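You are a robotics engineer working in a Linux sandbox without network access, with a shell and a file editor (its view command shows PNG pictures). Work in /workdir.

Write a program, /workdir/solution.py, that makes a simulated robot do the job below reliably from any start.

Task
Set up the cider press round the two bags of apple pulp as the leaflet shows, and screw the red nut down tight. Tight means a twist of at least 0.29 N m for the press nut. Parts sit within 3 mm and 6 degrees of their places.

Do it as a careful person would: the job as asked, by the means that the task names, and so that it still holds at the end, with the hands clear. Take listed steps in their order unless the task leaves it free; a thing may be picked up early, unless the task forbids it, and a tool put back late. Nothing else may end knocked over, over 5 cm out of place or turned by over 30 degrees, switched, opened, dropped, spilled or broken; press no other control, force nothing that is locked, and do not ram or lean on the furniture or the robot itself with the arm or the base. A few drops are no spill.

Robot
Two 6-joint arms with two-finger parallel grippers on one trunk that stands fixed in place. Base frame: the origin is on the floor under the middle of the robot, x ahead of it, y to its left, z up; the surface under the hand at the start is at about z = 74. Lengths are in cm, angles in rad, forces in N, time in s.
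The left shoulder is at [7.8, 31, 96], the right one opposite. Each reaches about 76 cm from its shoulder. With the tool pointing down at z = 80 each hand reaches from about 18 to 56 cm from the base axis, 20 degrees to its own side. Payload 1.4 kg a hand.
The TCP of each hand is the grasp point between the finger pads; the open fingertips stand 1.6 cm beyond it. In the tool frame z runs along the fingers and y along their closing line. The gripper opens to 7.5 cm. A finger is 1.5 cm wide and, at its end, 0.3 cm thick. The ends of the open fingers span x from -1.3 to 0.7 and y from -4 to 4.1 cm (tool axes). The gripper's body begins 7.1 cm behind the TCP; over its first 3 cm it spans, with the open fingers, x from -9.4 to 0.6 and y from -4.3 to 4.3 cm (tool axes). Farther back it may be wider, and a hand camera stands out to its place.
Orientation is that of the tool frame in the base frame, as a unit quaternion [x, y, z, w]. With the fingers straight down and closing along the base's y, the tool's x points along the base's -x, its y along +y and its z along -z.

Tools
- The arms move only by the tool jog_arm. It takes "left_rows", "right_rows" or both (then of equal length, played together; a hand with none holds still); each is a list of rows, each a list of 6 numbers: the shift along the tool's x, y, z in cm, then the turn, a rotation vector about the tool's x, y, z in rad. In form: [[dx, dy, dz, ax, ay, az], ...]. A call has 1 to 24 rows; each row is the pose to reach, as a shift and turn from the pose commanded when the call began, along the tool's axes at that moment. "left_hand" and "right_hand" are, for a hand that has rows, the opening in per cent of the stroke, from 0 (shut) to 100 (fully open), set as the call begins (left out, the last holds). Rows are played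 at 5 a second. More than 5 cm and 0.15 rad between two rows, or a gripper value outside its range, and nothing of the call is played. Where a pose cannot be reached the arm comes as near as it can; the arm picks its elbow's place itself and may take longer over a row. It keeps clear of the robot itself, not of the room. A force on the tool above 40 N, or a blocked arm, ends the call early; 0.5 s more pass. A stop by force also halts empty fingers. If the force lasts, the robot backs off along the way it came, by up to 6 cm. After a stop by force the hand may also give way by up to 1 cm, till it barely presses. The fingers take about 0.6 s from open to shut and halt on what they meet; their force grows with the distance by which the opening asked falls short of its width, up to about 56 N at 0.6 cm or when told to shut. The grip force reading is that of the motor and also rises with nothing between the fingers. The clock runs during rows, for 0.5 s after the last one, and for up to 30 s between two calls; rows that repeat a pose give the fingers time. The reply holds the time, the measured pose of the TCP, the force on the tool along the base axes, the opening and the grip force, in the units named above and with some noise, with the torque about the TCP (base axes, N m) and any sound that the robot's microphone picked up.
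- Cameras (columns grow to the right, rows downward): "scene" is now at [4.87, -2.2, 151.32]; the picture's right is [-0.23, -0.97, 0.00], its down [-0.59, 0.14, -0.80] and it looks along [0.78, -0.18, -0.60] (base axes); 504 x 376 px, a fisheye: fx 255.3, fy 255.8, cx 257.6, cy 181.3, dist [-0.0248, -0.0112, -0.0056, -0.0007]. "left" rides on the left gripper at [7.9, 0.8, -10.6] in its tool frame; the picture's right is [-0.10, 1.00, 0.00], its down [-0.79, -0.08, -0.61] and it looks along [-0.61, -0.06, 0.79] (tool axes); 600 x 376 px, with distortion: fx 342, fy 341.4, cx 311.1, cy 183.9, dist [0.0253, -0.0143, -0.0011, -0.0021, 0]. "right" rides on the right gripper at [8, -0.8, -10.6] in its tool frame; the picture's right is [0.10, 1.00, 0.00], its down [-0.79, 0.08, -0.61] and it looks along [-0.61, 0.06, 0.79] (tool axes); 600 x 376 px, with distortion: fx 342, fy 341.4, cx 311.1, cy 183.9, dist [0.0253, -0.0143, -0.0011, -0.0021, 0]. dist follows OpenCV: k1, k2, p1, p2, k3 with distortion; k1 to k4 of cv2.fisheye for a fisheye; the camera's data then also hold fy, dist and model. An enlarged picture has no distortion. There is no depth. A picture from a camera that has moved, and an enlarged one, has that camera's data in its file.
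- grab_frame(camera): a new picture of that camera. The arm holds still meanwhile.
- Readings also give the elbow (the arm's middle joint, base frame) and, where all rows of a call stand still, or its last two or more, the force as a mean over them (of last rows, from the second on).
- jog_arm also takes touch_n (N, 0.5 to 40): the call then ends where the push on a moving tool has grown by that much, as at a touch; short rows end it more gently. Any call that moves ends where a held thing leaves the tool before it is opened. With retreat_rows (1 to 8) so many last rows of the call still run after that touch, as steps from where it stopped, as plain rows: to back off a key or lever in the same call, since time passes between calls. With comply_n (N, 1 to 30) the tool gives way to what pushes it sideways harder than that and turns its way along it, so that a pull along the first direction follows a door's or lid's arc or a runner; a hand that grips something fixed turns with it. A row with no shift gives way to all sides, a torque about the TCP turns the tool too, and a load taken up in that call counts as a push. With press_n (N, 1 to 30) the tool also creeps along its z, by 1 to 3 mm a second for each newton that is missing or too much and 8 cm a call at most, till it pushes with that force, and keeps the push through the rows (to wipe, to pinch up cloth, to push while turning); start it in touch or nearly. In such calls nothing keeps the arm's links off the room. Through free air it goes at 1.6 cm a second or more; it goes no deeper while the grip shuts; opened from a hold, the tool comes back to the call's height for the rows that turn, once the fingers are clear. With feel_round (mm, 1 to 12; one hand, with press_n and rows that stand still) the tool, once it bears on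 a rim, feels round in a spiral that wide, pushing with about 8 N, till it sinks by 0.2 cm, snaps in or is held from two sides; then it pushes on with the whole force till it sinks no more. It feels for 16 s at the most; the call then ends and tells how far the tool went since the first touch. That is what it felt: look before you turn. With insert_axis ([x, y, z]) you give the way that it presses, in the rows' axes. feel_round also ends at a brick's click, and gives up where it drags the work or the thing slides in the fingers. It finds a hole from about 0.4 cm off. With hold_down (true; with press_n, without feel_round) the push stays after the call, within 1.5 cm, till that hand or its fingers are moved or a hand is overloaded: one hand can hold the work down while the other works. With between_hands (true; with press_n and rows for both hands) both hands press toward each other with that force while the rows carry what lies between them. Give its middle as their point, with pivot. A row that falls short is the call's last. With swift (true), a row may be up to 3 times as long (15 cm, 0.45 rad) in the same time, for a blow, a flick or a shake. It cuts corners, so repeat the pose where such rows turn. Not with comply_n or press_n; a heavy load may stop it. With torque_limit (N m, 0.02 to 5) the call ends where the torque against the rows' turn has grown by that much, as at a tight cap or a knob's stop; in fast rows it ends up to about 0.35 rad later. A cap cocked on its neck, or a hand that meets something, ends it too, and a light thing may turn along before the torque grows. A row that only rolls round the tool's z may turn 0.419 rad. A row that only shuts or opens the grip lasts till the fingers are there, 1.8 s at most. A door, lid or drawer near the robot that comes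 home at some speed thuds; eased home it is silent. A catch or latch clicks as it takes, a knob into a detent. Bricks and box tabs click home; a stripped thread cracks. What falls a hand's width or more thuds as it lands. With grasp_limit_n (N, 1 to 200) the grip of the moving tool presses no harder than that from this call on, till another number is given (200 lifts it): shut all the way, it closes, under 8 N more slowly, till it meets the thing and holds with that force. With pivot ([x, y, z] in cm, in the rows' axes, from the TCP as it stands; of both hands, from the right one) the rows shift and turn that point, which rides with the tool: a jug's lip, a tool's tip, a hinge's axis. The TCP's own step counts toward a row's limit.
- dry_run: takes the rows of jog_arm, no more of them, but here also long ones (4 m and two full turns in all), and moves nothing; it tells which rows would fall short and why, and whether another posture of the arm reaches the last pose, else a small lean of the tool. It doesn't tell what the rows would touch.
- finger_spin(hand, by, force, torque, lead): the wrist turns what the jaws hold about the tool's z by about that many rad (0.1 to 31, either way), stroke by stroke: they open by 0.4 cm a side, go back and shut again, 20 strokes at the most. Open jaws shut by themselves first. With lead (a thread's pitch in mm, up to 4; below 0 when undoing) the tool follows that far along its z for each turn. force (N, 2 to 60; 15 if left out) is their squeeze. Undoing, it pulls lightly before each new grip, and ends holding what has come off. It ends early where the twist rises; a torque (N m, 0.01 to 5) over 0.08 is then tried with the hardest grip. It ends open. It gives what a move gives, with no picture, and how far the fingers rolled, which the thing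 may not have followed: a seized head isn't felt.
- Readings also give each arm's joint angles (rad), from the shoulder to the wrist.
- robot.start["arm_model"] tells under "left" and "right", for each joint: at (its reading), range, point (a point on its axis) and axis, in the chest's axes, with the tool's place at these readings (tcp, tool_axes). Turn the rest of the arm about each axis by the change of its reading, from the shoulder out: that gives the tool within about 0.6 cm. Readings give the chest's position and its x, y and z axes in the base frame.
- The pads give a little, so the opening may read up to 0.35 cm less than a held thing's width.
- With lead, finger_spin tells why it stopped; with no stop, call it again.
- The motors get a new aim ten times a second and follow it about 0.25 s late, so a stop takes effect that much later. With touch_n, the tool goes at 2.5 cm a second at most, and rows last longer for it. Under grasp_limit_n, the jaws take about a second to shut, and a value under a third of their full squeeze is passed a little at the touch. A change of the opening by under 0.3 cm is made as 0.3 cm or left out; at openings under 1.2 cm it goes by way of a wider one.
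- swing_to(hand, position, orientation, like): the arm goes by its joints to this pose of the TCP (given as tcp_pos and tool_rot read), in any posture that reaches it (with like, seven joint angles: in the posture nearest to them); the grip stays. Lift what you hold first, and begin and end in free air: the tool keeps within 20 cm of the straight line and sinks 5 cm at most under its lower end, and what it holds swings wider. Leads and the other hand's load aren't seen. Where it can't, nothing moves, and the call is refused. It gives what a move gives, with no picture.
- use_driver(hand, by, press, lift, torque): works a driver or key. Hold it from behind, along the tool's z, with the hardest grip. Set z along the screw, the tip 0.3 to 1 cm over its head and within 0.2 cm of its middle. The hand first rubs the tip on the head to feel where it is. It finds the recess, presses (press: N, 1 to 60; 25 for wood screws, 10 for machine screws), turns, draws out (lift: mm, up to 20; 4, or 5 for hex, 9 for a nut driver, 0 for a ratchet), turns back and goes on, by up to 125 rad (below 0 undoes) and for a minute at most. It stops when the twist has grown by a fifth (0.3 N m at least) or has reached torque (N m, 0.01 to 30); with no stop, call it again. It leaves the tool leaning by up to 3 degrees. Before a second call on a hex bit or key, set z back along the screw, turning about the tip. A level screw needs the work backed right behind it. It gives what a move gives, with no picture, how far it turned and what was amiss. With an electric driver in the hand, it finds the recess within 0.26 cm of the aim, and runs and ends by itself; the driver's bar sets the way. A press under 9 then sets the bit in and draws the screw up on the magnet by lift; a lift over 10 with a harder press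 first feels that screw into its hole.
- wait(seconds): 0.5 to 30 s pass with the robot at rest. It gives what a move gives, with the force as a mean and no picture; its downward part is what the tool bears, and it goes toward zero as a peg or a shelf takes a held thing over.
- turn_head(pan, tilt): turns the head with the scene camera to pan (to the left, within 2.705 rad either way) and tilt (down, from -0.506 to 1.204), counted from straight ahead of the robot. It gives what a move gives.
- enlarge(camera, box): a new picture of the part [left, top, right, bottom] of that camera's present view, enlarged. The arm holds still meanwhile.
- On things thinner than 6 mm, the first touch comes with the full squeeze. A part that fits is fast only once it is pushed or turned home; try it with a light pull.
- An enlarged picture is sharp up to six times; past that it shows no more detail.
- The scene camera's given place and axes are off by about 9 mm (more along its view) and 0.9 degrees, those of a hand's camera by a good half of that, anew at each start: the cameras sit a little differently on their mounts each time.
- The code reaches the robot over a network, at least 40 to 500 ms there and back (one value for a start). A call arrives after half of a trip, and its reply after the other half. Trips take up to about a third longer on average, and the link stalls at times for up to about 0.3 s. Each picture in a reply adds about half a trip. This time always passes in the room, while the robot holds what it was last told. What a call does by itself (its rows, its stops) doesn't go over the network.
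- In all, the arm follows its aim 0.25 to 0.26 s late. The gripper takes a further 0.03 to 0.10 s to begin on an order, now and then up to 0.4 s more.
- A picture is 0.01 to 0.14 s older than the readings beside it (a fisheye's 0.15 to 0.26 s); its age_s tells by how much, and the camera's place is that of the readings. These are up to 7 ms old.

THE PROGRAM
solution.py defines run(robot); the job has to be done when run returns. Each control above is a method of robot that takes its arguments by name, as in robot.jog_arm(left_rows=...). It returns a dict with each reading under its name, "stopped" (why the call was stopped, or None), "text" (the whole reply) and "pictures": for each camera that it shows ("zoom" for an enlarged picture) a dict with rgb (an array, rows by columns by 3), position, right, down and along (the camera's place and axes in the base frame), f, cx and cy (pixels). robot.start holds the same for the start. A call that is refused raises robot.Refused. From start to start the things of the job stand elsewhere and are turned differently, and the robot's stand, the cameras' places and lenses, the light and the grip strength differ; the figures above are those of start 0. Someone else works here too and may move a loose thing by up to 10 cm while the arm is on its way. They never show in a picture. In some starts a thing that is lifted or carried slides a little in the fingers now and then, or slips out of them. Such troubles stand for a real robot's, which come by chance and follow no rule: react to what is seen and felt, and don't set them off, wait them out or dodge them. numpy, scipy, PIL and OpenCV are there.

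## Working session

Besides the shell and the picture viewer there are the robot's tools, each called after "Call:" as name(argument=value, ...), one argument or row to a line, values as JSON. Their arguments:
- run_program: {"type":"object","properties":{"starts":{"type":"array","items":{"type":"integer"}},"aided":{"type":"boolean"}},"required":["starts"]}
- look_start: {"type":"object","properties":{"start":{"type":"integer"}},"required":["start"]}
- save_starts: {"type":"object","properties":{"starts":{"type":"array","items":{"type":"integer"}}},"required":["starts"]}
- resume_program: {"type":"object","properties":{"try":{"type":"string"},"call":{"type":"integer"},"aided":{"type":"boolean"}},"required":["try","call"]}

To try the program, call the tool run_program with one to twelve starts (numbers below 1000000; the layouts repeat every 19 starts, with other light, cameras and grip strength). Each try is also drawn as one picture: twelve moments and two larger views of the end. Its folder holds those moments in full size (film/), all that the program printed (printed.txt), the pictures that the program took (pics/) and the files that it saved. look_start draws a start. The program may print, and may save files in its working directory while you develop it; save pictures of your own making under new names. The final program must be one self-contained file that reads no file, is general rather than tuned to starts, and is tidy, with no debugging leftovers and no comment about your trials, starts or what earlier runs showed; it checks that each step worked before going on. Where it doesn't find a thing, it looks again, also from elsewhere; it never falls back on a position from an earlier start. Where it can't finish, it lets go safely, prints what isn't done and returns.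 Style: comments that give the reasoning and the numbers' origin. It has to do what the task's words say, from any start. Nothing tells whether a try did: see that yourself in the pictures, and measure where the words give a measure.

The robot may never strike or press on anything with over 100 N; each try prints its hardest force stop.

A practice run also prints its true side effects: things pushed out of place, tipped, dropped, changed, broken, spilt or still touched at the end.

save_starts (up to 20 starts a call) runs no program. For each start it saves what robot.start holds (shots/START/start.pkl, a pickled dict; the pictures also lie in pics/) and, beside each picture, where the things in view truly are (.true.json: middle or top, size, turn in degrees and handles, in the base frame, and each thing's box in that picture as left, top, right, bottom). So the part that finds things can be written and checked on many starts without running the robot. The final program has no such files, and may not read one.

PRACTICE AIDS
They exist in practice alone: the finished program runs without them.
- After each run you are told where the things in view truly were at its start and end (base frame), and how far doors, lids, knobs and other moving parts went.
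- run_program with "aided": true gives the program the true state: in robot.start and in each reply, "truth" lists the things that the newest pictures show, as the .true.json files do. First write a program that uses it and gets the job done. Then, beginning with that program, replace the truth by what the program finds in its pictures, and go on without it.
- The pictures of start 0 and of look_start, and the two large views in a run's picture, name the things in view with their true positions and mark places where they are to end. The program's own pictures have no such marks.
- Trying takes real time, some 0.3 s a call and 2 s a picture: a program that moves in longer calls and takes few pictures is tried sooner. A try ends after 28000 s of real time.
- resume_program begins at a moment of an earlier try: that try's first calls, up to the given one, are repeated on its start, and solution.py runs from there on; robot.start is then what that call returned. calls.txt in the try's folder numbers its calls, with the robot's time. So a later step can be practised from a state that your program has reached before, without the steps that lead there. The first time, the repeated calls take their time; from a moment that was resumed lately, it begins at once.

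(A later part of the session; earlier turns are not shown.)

```bash
cd /workdir; ls; wc -l src/*.py exp/*.py dev.py
```

```text
data
dev.py
exp
mont.py
pics
runs
shots
solution.py
src
start0
tab.py
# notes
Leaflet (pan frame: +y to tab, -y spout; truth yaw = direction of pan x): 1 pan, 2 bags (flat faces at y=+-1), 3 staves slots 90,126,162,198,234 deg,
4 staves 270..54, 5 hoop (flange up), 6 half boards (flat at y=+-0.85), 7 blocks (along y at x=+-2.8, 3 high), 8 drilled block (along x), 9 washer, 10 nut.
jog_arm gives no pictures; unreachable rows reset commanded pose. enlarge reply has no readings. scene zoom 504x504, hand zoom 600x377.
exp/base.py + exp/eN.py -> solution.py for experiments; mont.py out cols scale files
exp/kin.py: analytic fk/ik verified. enlarge box must be inside the picture. runs/006_start4/log.pkl = calibration set (scene zooms + hand pics of the pan).
Robot's base plate (z~88, x<~14) hides near strip & must be avoided. Keep prints short (run_program echoes them).
calib sets now runs/007_start{4,9}/log.pkl (load() in exp/base.py; files >40MB get lost at restarts). Two starts in one run_program call run in parallel.
  276 src/a_geom.py
  276 src/b_view.py
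  112 src/c_parts.py
  186 src/d_survey.py
   75 exp/allfit.py
   37 exp/ba.py
   18 exp/bagfit.py
   48 exp/base.py
   19 exp/colours.py
   13 exp/dettest.py
   11 exp/e1.py
   25 exp/e2.py
   43 exp/e3.py
   17 exp/e4.py
   30 exp/e5.py
   16 exp/e6.py
   37 exp/e7.py
   44 exp/fingerfit.py
   49 exp/kin.py
   26 exp/panfit.py
   34 dev.py
 1392 total
```

```bash
cd /workdir; cat src/a_geom.py src/b_view.py
```

```text
import functools
import itertools

import cv2
import numpy as np
from scipy.spatial import ConvexHull
from scipy.spatial.transform import Rotation

# --------------------------------------------------------------------------
# Poses: 4 x 4 matrices, lengths in cm
# --------------------------------------------------------------------------

EX, EY, EZ = np.eye(3)
rad = np.radians


def unit(v):
    v = np.asarray(v, float)
    return v / np.maximum(np.linalg.norm(v, axis=-1, keepdims=True), 1e-12)


def dot(a, b):
    return (a * b).sum(-1)


def rot(vector):
    return Rotation.from_rotvec(vector).as_matrix()


def rot_vector(R):
    return Rotation.from_matrix(R).as_rotvec()


def pose(R=np.eye(3), p=(0, 0, 0)):
    """One pose, or a stack of them if R or p is a stack."""
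    R, p = np.asarray(R, float), np.asarray(p, float)
    T = np.zeros(np.broadcast_shapes(R.shape[:-2], p.shape[:-1]) + (4, 4))
    T[..., :3, :3], T[..., :3, 3], T[..., 3, 3] = R, p, 1
    return T


def shift(x=0.0, y=0.0, z=0.0):
    return pose(p=(x, y, z))


def flat(x=0.0, y=0.0, z=0.0, yaw=0.0):
    return pose(rot(yaw * EZ), (x, y, z))


def inv(T):
    R = np.swapaxes(T[..., :3, :3], -1, -2)
    return pose(R, -(R @ T[..., :3, 3:])[..., 0])


def apply(T, points):
    return points @ np.swapaxes(T[..., :3, :3], -1, -2) + T[..., None, :3, 3]


def to_row(T):
    """A pose as shift and rotation vector, the form of a jog_arm row."""
    return np.concatenate([T[..., :3, 3], rot_vector(T[..., :3, :3])], -1)


def from_row(row):
    row = np.asarray(row, float)
    return pose(rot(row[..., 3:]), row[..., :3])


def between(A, B, fractions):
    """Poses on the straight way from A to B."""
    return A @ from_row(np.multiply.outer(fractions, to_row(inv(A) @ B)))


def gap(A, B):
    """Distance (cm) and angle (rad) between two poses."""
    row = to_row(inv(A) @ B)
    return np.linalg.norm(row[..., :3], axis=-1), np.linalg.norm(row[..., 3:], axis=-1)


def yaw_of(T):
    return np.arctan2(T[1, 0], T[0, 0])


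def tilt_of(T):
    return np.arccos(np.clip(T[2, 2], -1, 1))


def wrap(angle):
    return (angle + np.pi) % (2 * np.pi) - np.pi


# --------------------------------------------------------------------------
# Shapes: solids for sight lines and clearance, edges for matching pictures
# --------------------------------------------------------------------------

class Solid:
    """Planes (normal . x <= offset), cut by a cylinder and bored by another, both about local z."""

    def __init__(self, normals, offsets, frame, outer=None, bore=None):
        self.normals, self.offsets = np.array(normals, float), np.array(offsets, float)
        self.to_local, self.outer, self.bore = inv(frame), outer, bore

    def distance(self, points):
        """Signed distance; exact for boxes and cylinders, too small off the corners of a hull."""
        p = points @ self.to_local[:3, :3].T + self.to_local[:3, 3]
        d = self.normals @ p.T - self.offsets[:, None]
        if len(d) > 6:
            return d.max(0)
        if self.outer:
            d = np.vstack([d, np.hypot(p[:, 0], p[:, 1]) - self.outer])
        if self.bore:
            d = np.vstack([d, self.bore - np.hypot(p[:, 0], p[:, 1])])
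        return np.sqrt((np.maximum(d, 0) ** 2).sum(0)) + np.minimum(d.max(0), 0)

    def entry(self, eye, rays):
        """The multiple of each ray at which it first meets the solid (inf: never)."""
        o = self.to_local[:3, :3] @ eye + self.to_local[:3, 3]
        v = rays @ self.to_local[:3, :3].T
        speed = self.normals @ v.T + 1e-12
        t = (self.offsets - self.normals @ o)[:, None] / speed
        near = np.where(speed < 0, t, 0).max(0).clip(0)
        far = np.where(speed > 0, t, np.inf).min(0)

        def cylinder(radius):
            a, b = v[:, 0] ** 2 + v[:, 1] ** 2 + 1e-12, v[:, :2] @ o[:2]
            root = np.sqrt(np.maximum(b * b - a * (o[:2] @ o[:2] - radius ** 2), 0))
            return (-b - root) / a, (-b + root) / a

        if self.outer:
            first, last = cylinder(self.outer)
            near, far = np.maximum(near, first), np.minimum(far, last)
        if self.bore:
            first, last = cylinder(self.bore)
            near = np.where((near >= first) & (near < last), last, near)
        return np.where(near < far, near, np.inf)


class Shape:
    """A rigid thing, built up from boxes, cylinders and hulls.

    An edge sample holds a point, the edge's direction, the normals of the two faces
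    that meet there, the radius to which it is rounded, and whether it shows as a
    crease too or only as an outline. A rounded edge's point lies on the rounding's
    axis, so that the side of a cylinder is just an edge with a large radius. Its shade
    tells whether the first face is known to be lighter (1) or darker (-1) than what adjoins it.
    """

    def __init__(self, spacing=0.3):
        self.spacing, self.shade = spacing, 0
        self.solids, self.samples, self.surface = [], [], []

    def _edge(self, frame, points, along, face_a, face_b, radius, crease):
        R, ones = frame[:3, :3], np.ones((len(points), 1))
        self.samples.append(np.hstack(
            [apply(frame, points)] + [ones * v @ R.T for v in (along, face_a, face_b)]
            + [ones * radius, ones * crease, ones * self.shade]))

    def _steps(self, length):
        n = max(1, int(length / self.spacing + 0.613))
        return (np.arange(n)[:, None] + 0.5) / n

    def line(self, a, b, face_a, face_b, radius=0.0, crease=True, frame=np.eye(4)):
        a, b = np.array(a, float), np.array(b, float)
        points = a + (b - a) * self._steps(np.linalg.norm(b - a))
        self._edge(frame, points, unit(b - a), face_a, face_b, radius, crease)

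    def arc(self, r, z, up, out=1, span=(0, 2 * np.pi), radius=0.0, crease=True, frame=np.eye(4)):
        """The rim between a flat face (up = +-1) and a round one (out = -1 for a bore)."""
        a = span[0] + (span[1] - span[0]) * self._steps(r * (span[1] - span[0]))
        radial = np.cos(a) * EX + np.sin(a) * EY
        points = radial * (r - out * radius) + (z - up * radius) * EZ
        self._edge(frame, points, np.cross(EZ, radial), up * EZ, out * radial, radius, crease)

    def sides(self, r, z0, z1, span=(0, 2 * np.pi), frame=np.eye(4)):
        """The outline of a cylinder's wall, in four sectors."""
        a = np.linspace(*span, 5)[:, None] + 1e-3
        radial = np.cos(a) * EX + np.sin(a) * EY
        for n0, n1 in zip(radial, radial[1:]):
            self.line(z0 * EZ, z1 * EZ, n0, n1, r, False, frame)

    def box(self, low, high, radius=0.0, bore=None, frame=np.eye(4), edges="all"):
        low, high = np.array(low, float), np.array(high, float)
        self.solids.append(Solid(np.r_[np.eye(3), -np.eye(3)], np.r_[high, -low], frame, bore=bore))
        middle, half = (low + high) / 2, (high - low) / 2 - radius
        for k, si, sj in itertools.product(range(3), (-1, 1), (-1, 1)):
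            along, ni, nj = np.eye(3)[k], si * np.eye(3)[k - 1], sj * np.eye(3)[k - 2]
            if edges == "all" or (edges == "top" and (ni + nj)[2] > 0):
                point = middle + (ni + nj) * half
                self.line(point - along * half, point + along * half, ni, nj, radius, True, frame)
        if bore:
            self.arc(bore, high[2], 1, -1, frame=frame)
            self.arc(bore, low[2], -1, -1, frame=frame)
        return self

    def cylinder(self, r, z0, z1, bore=None, radius=0.0, frame=np.eye(4), rims=(-1, 1)):
        self.solids.append(Solid([EZ, -EZ], [z1, -z0], frame, r, bore))
        for up in rims:
            self.arc(r, z1 if up > 0 else z0, up, radius=radius, frame=frame)
            if bore:
                self.arc(bore, z1 if up > 0 else z0, up, -1, frame=frame)
        if rims:
            self.sides(r, z0 + radius, z1 - radius, frame=frame)
        return self

    def half_disc(self, r, chord, z0, z1, frame=np.eye(4)):
        """The part of a cylinder beyond the plane y = chord."""
        self.solids.append(Solid([EZ, -EZ, -EY], [z1, -z0, -chord], frame, r))
        a = np.arcsin(chord / r)
        x = r * np.cos(a)
        for s, z in ((-1, z0), (1, z1)):
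            self.arc(r, z, s, span=(a, np.pi - a), frame=frame)
            self.line((-x, chord, z), (x, chord, z), s * EZ, -EY, frame=frame)
            self.line((s * x, chord, z0), (s * x, chord, z1), -EY, (s * x / r, chord / r, 0), frame=frame)
        self.sides(r, z0, z1, (a, np.pi - a), frame)
        return self

    def hull(self, corners):
        planes = np.unique(ConvexHull(np.reshape(corners, (-1, 3))).equations.round(3), axis=0)
        self.solids.append(Solid(planes[:, :3], -planes[:, 3], np.eye(4)))
        return self

    def loft(self, rings, creases=(), levels=None):
        """The edges of a skin over rings of corners, which follow each other along z.

        creases: the corners whose edges show as lines; levels: the rings that make edges.
        """
        rings = np.array(rings, float)
        turned = np.roll(rings, -1, axis=1)
        faces = unit(np.cross(turned[1:] - rings[:-1], rings[1:] - turned[:-1]))
        faces *= np.sign(dot(faces, rings[:-1] - rings[:-1].mean(1, keepdims=True)).sum())
        cap = np.ones_like(faces[:1]) * EZ * np.sign(rings[-1, 0, 2] - rings[0, 0, 2])
        capped = np.concatenate([-cap, faces, cap])
        for i, j in np.ndindex(rings.shape[:2]):
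            if i < len(faces):
                self.line(rings[i, j], rings[i + 1, j], faces[i, j - 1], faces[i, j], crease=j in creases)
            if levels is None or i in levels:
                self.line(rings[i, j], turned[i, j], capped[i, j], capped[i + 1, j], crease=False)
        return self

    def finish(self, reach):
        """reach: the radius about the origin within which the whole shape lies."""
        self.reach = reach
        self.edges = np.vstack(self.samples) if self.samples else np.zeros((0, 15))
        return self

    def distance(self, points):
        return np.min([solid.distance(points) for solid in self.solids], axis=0)

    def entry(self, eye, rays):
        hit = np.full(len(rays), np.inf)
        near = np.linalg.norm(np.cross(unit(rays), eye), axis=1) < self.reach
        if near.any():
            hit[near] = np.min([solid.entry(eye, rays[near]) for solid in self.solids], axis=0)
        return hit


class Node:
    """A frame in the tree of things: its pose in its parent's frame, and perhaps a shape."""

    def __init__(self, T, parent=None, shape=None, kind=None):
        self.T, self.parent, self.kind = T, parent, kind
        self.shape = shape or (kind and kind.shape)

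    @property
    def world(self):
        return self.T if self.parent is None else self.parent.world @ self.T

    def place(self, T):
        self.T = T if self.parent is None else inv(self.parent.world) @ T

    def hang_on(self, parent):
        T, self.parent = self.world, parent
        self.place(T)

    def rides_on(self, other):
        return self is other or (self.parent is not None and self.parent.rides_on(other))


# --------------------------------------------------------------------------
# Pictures, and fitting shapes to the edges in them
# --------------------------------------------------------------------------

DIRECTIONS = 12     # edge directions told apart in the coarse search, 15 degrees each


def camera_pose(picture):
    axes = np.array([picture["right"], picture["down"], picture["along"]]).T
    return pose(Rotation.from_matrix(axes).as_matrix(), picture["position"])


def sample(image, uv):
    """Bilinear values of an image at pixel places of any shape."""
    places = uv.reshape(-1, 2).astype(np.float32)
    padded = np.resize(places, (len(places) // 1000 + 1, 1000, 2))   # remap limits each side's length
    values = cv2.remap(image, padded, None, cv2.INTER_LINEAR, borderMode=cv2.BORDER_REPLICATE)
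    return values.reshape((-1,) + image.shape[2:])[:len(places)].reshape(uv.shape[:-1] + image.shape[2:])


class View:
    """A picture freed of distortion, with its edges, taken by the camera at a node."""

    def __init__(self, picture, camera):
        self.camera = camera
        self.f = np.array([picture["f"], picture.get("fy", picture["f"])])
        self.centre = np.array([picture["cx"], picture["cy"]])
        rgb = picture["rgb"]
        if picture.get("model") == "radial":
            K = np.array([[self.f[0], 0, self.centre[0]], [0, self.f[1], self.centre[1]], [0, 0, 1]])
            maps = cv2.initUndistortRectifyMap(K, np.array(picture["dist"]), None, K,
                                               rgb.shape[1::-1], cv2.CV_32FC1)
            rgb = cv2.remap(rgb, *maps, cv2.INTER_CUBIC, borderMode=cv2.BORDER_REPLICATE)
        self.rgb, self.size = rgb, np.array(rgb.shape[1::-1])
        self.smooth = cv2.GaussianBlur(rgb.astype(np.float32), (0, 0), 0.9)
        self._find_edges()

    def _find_edges(self):
        # The root of the brightness evens out edges in light and in shadow. Colour
        # differences count double: they tell things apart, where shadows change only brightness.
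        r, g, b = np.moveaxis(np.sqrt(self.smooth + 10), 2, 0)
        channels = np.dstack([(r + g + b) / 3, (r - b), (r + b) / 2 - g])
        self.dx = cv2.Scharr(channels, cv2.CV_32F, 1, 0) / 32
        self.dy = cv2.Scharr(channels, cv2.CV_32F, 0, 1) / 32
        xx, yy, xy = dot(self.dx, self.dx), dot(self.dy, self.dy), dot(self.dx, self.dy)
        xx, yy, xy = (cv2.GaussianBlur(m, (0, 0), 0.7) for m in (xx, yy, xy))
        strength = np.sqrt(np.hypot(xx - yy, 2 * xy))
        angle = np.arctan2(2 * xy, xx - yy) / 2
        # Most of a picture is plain, so its lower quartile of gradients measures the grain.
        self.floor = max(0.05, 3.0 * float(np.percentile(strength, 25)))
        grid = np.dstack(np.meshgrid(*(np.arange(n, dtype=np.float32) for n in self.size)))
        step = np.dstack([np.cos(angle), np.sin(angle)])
        ridge = strength > self.floor
        for side in (-1, 1):
            ridge &= strength >= cv2.remap(strength, grid + side * step, None, cv2.INTER_LINEAR)
        self.ridge, self.angle = ridge, angle

    def distances(self):
        """For each edge direction, every pixel's distance to the nearest such edge."""
        maps = []
        for k in range(DIRECTIONS):
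            alike = np.cos(2 * (self.angle - k * np.pi / DIRECTIONS)) > np.cos(2 * rad(17))
            maps.append(cv2.distanceTransform((~(self.ridge & alike)).astype(np.uint8), cv2.DIST_L2, 3))
        return np.array(maps).ravel()

    def colours(self):
        """Coarse colour masks. They are taken relative to the table's wood, which cancels a colour cast."""
        r, g, b = np.moveaxis(np.log(self.smooth + 8), 2, 0)
        wood = (r - b > 0.35) & (r - 2 * g + b < 0.25) & (g > 4.2)
        r, g, b = (c - np.median(c[wood] if wood.any() else c) for c in (r, g, b))
        warmth, redness = r - b, r - 2 * g + b
        masks = dict(red=redness > 0.35, wood=(warmth > -0.33) & (redness < 0.3),
                     pale=(warmth > -0.72) & (warmth < 0.1) & (g > -0.6), grey=(warmth < -0.35) & (g < 0.4))
        return {name: mask.ravel() for name, mask in masks.items()}

    def pixel(self, uv):
        u, v = ((uv[..., k] + 0.5).astype(np.int32).clip(0, self.size[k] - 1) for k in (0, 1))
        return v * int(self.size[0]) + u

    def edge_distance(self, uv, normals):
        k = np.rint(np.arctan2(normals[..., 1], normals[..., 0]) * DIRECTIONS / np.pi).astype(int)
        return self.distances.take(k % DIRECTIONS * self.size.prod() + self.pixel(uv))

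    def in_picture(self, p):
        """The pixels of points that are given in the camera's frame."""
        depth = np.maximum(p[..., 2], 0.5)
        return np.stack([p[..., k] / depth * float(self.f[k]) + float(self.centre[k]) for k in (0, 1)], -1)

    def project(self, points):
        return self.in_picture(apply(inv(self.camera.world), points))

    def rays(self, uv):
        xy = (uv - self.centre) / self.f
        return np.concatenate([xy, np.ones_like(xy[..., :1])], -1) @ self.camera.world[:3, :3].T

    def on_level(self, uv, z):
        """Where the sight lines through these pixels meet the level z."""
        eye, rays = self.camera.world[:3, 3], self.rays(uv)
        return eye + rays * ((z - eye[2]) / rays[..., 2:])

    def inside(self, uv, margin=3):
        return ((uv > margin) & (uv < self.size - 1 - margin)).all(-1)

    def first_hit(self, rays, bodies):
        """For each ray, how far it gets, and which of the bodies stops it (-1: none)."""
        eye = self.camera.world[:3, 3]
        hits = [np.full(len(rays), 1e9)]
        for body in bodies:
            local = inv(body.world)
            hits.append(body.shape.entry(local[:3, :3] @ eye + local[:3, 3], rays @ local[:3, :3].T))
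        return np.min(hits, axis=0), np.argmin(hits, axis=0) - 1


class Outline:
    """The edge samples of one body that show in one view."""

    def __init__(self, view, body, blockers, clip=True):
        self.view, self.body = view, body
        self.index = np.arange(len(body.shape.edges))
        keep = self.update() & (view.inside(self.uv) | (not clip))
        if body.kind and body.kind.sunk:
            keep &= self.points[:, 2] > body.kind.sunk * (abs(body.world[2, 2]) > 0.9)
        if keep.any():
            # The solids have sharp edges, which stand 0.41 radii proud of rounded ones. The test
            # is made outside them, so that no edge hides behind its own faces.
            proud = 0.05 + 0.45 * np.minimum(body.shape.edges[:, 12:13], 1.0)
            rays = (self.points + proud * self.outward - view.camera.world[:3, 3])[keep]
            reach, _ = view.first_hit(rays, blockers)
            keep[keep] = reach > 1 - 0.1 / np.linalg.norm(rays, axis=1)
        self.index = self.index[keep]
        self.update()

    def update(self):
        """Projects the samples anew; returns which of them face the camera."""
        view, T, E = self.view, self.body.world, self.body.shape.edges[self.index]
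        camera = view.camera.world
        axis = apply(T, E[:, :3])
        along, face_a, face_b = (E[:, k:k + 3] @ T[:3, :3].T for k in (3, 6, 9))
        sight = unit(axis - camera[:3, 3])
        radius = E[:, 12:13]
        lean = radius[:, 0] / np.linalg.norm(axis - camera[:3, 3], axis=1)
        front_a, front_b = dot(face_a, sight) < -lean, dot(face_b, sight) < -lean
        self.silhouette = front_a != front_b
        middle, across = unit(face_a + face_b), np.cross(along, sight)
        side = unit(across) * np.sign(dot(across, middle))[:, None]
        self.outward = np.where(self.silhouette[:, None], side, middle)
        self.points = axis + radius * self.outward
        p = apply(inv(camera), self.points)
        depth = np.maximum(p[:, 2:], 1e-3)
        self.uv = p[:, :2] / depth * view.f + view.centre
        # slope: pixels moved for each cm that a point moves in the world
        self.slope = (camera[:3, :2].T - (p[:, :2] / depth)[..., None] * camera[:3, 2]) \
            * (view.f / depth)[..., None]
        tangent = unit(dot(self.slope, along[:, None]))
        self.normals = tangent[:, ::-1] * [1, -1]
        away = np.where(self.silhouette[:, None], side, face_b)
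        self.normals *= np.where(dot(self.normals, dot(self.slope, away[:, None])) < 0, -1, 1)[:, None]
        self.shade = E[:, 14]
        seen = self.silhouette | (front_a & front_b & (E[:, 13] > 0))
        return seen & (p[:, 2] > 2) & (np.linalg.norm(across, axis=1) > 0.25)

    def motion(self, node):
        """Pixels that each sample moves for a small shift and turn of a node, in its own axes."""
        sign = int(self.body.rides_on(node)) - int(self.view.camera.rides_on(node))
        T = node.world
        lever = np.cross((self.points - T[:3, 3])[:, None], self.slope)
        return sign * np.concatenate([self.slope @ T[:3, :3], lever @ T[:3, :3]], -1)

    def match(self, window):
        """The offset (px) along each normal to the best edge within about `window`, and its weight."""
        view = self.view
        steps = np.arange(-np.ceil(2 * window + 1), np.ceil(2 * window + 1) + 0.1, 0.5)
        uv = self.uv[:, None] + self.normals[:, None] * steps[:, None]
        dx, dy = sample(view.dx, uv), sample(view.dy, uv)
        nx, ny = self.normals[:, 0, None, None], self.normals[:, 1, None, None]
        rise = dx * nx + dy * ny
        across = np.linalg.norm(rise, axis=-1)
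        along = np.linalg.norm(dx * ny - dy * nx, axis=-1)
        before, here, after = across[:, :-2], across[:, 1:-1], across[:, 2:]
        peak = (here >= before) & (here > after) & (here > view.floor) & (along[:, 1:-1] < 0.6 * here)
        # Shade is judged in green, in which steel and the red pan differ most.
        peak &= (rise[:, 1:-1, 0] - rise[:, 1:-1, 2] * 2 / 3) * self.shade[:, None] <= 0
        merit = peak * here / (here + 3 * view.floor) * np.exp(-0.5 * (steps[1:-1] / window) ** 2)
        rows, best = np.arange(len(uv)), merit.argmax(1)
        a, b, c = before[rows, best], here[rows, best], after[rows, best]
        offset = steps[1:-1][best] + 0.25 * ((a - c) / np.minimum(a - 2 * b + c, -1e-9)).clip(-1, 1)
        return offset, peak[rows, best] * b / (b + view.floor)

    def found(self, within=1.5):
        """Which samples have an edge of the picture right on them."""
        if not len(self.index):
            return np.zeros(0, bool)
        offset, weight = self.match(within)
        return (weight > 0) & (np.abs(offset) < within)


def spread(shift_cm, turn_deg, T=np.eye(4)):
    """A prior: how far a node may be off, along and about its own axes (one sigma).

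    With the node's pose T given, the numbers are meant along the world's axes instead.
    """
    sigmas = np.r_[np.ones(3) * shift_cm, rad(np.ones(3) * turn_deg)]
    return (np.kron(np.eye(2), T[:3, :3].T) * sigmas)[:, sigmas > 0]


def search(outlines, node, prior, tries=1500):
    """Moves a node to where its outlines best lie on edges, anywhere within the prior.

    Random poses are scored, the best kept and varied, with ever less slack.
    """
    outlines = [o for o in outlines if len(o.index)]
    total = sum(len(o.index) for o in outlines)
    if total < 8:
        return
    rng = np.random.default_rng(0)
    thin = max(1, round(total / 250))
    motions = [(o.motion(node)[::thin] @ prior).astype(np.float32) for o in outlines]
    pixels = np.sqrt(np.mean(np.concatenate(motions) ** 2) * 2 * prior.shape[1])
    best, scale = np.zeros((1, prior.shape[1])), 1.2
    while True:
        slack = max(1.2, 0.22 * scale * pixels)
        tried = best[rng.integers(len(best), size=tries)] + scale * rng.normal(size=(tries, prior.shape[1]))
        tried = np.r_[best, tried].astype(np.float32)
        score = np.zeros(len(tried))
        for o, motion in zip(outlines, motions):
            uv = o.uv[::thin].astype(np.float32) + np.tensordot(tried, motion, (1, 2))
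            score += (1 / (1 + (o.view.edge_distance(uv, o.normals[::thin]) / slack) ** 2)).sum(1)
        score = score * thin / total - 0.004 * (tried ** 2).sum(1)
        best = tried[np.argsort(-score)[:40]]
        if scale * pixels < 1.5:
            break
        scale *= 0.62
    node.T = node.T @ from_row(prior @ best[0])
    for o in outlines:
        o.update()


def refine(outlines, priors, means=None, windows=(3.0, 2.0, 1.5, 1.2, 1.0)):
    """Least-squares fit of several nodes at once; returns each node's remaining covariance.

    priors maps a node to its spread, means to the pose about which that spread holds.
    """
    outlines = [o for o in outlines if len(o.index)]
    nodes = list(priors)
    ends = np.cumsum([priors[n].shape[1] for n in nodes])
    state = np.concatenate([np.linalg.pinv(priors[n]) @ to_row(inv((means or {}).get(n, n.T)) @ n.T)
                            for n in nodes])
    for window in windows:
        information, pull = np.eye(len(state)), -state
        for o in outlines:
            offset, weight = o.match(window)
            # Neighbouring samples share their errors, so each counts as if good to 1.5 px only.
            weight = weight / (1 + (offset / (0.7 * window)) ** 2) ** 2 / 1.5 ** 2
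            J = np.hstack([dot(np.swapaxes(o.motion(n) @ priors[n], 1, 2), o.normals[:, None])
                           for n in nodes])
            information += J.T @ (J * weight[:, None])
            pull += J.T @ (offset * weight)
        step = np.linalg.solve(information, pull)
        state = state + step
        for node, part in zip(nodes, np.split(step, ends[:-1])):
            node.T = node.T @ from_row(priors[node] @ part)
        for o in outlines:
            o.update()
    covariance = np.linalg.inv(information)
    return {n: priors[n] @ covariance[b - priors[n].shape[1]:b, b - priors[n].shape[1]:b] @ priors[n].T
            for n, b in zip(nodes, ends)}


def agreement(outlines):
    """The share of the samples that lie on an edge, and how many samples there are."""
    found = np.concatenate([o.found() for o in outlines] + [np.zeros(0, bool)])
    return (found.mean() if len(found) else 0.0), len(found)
```

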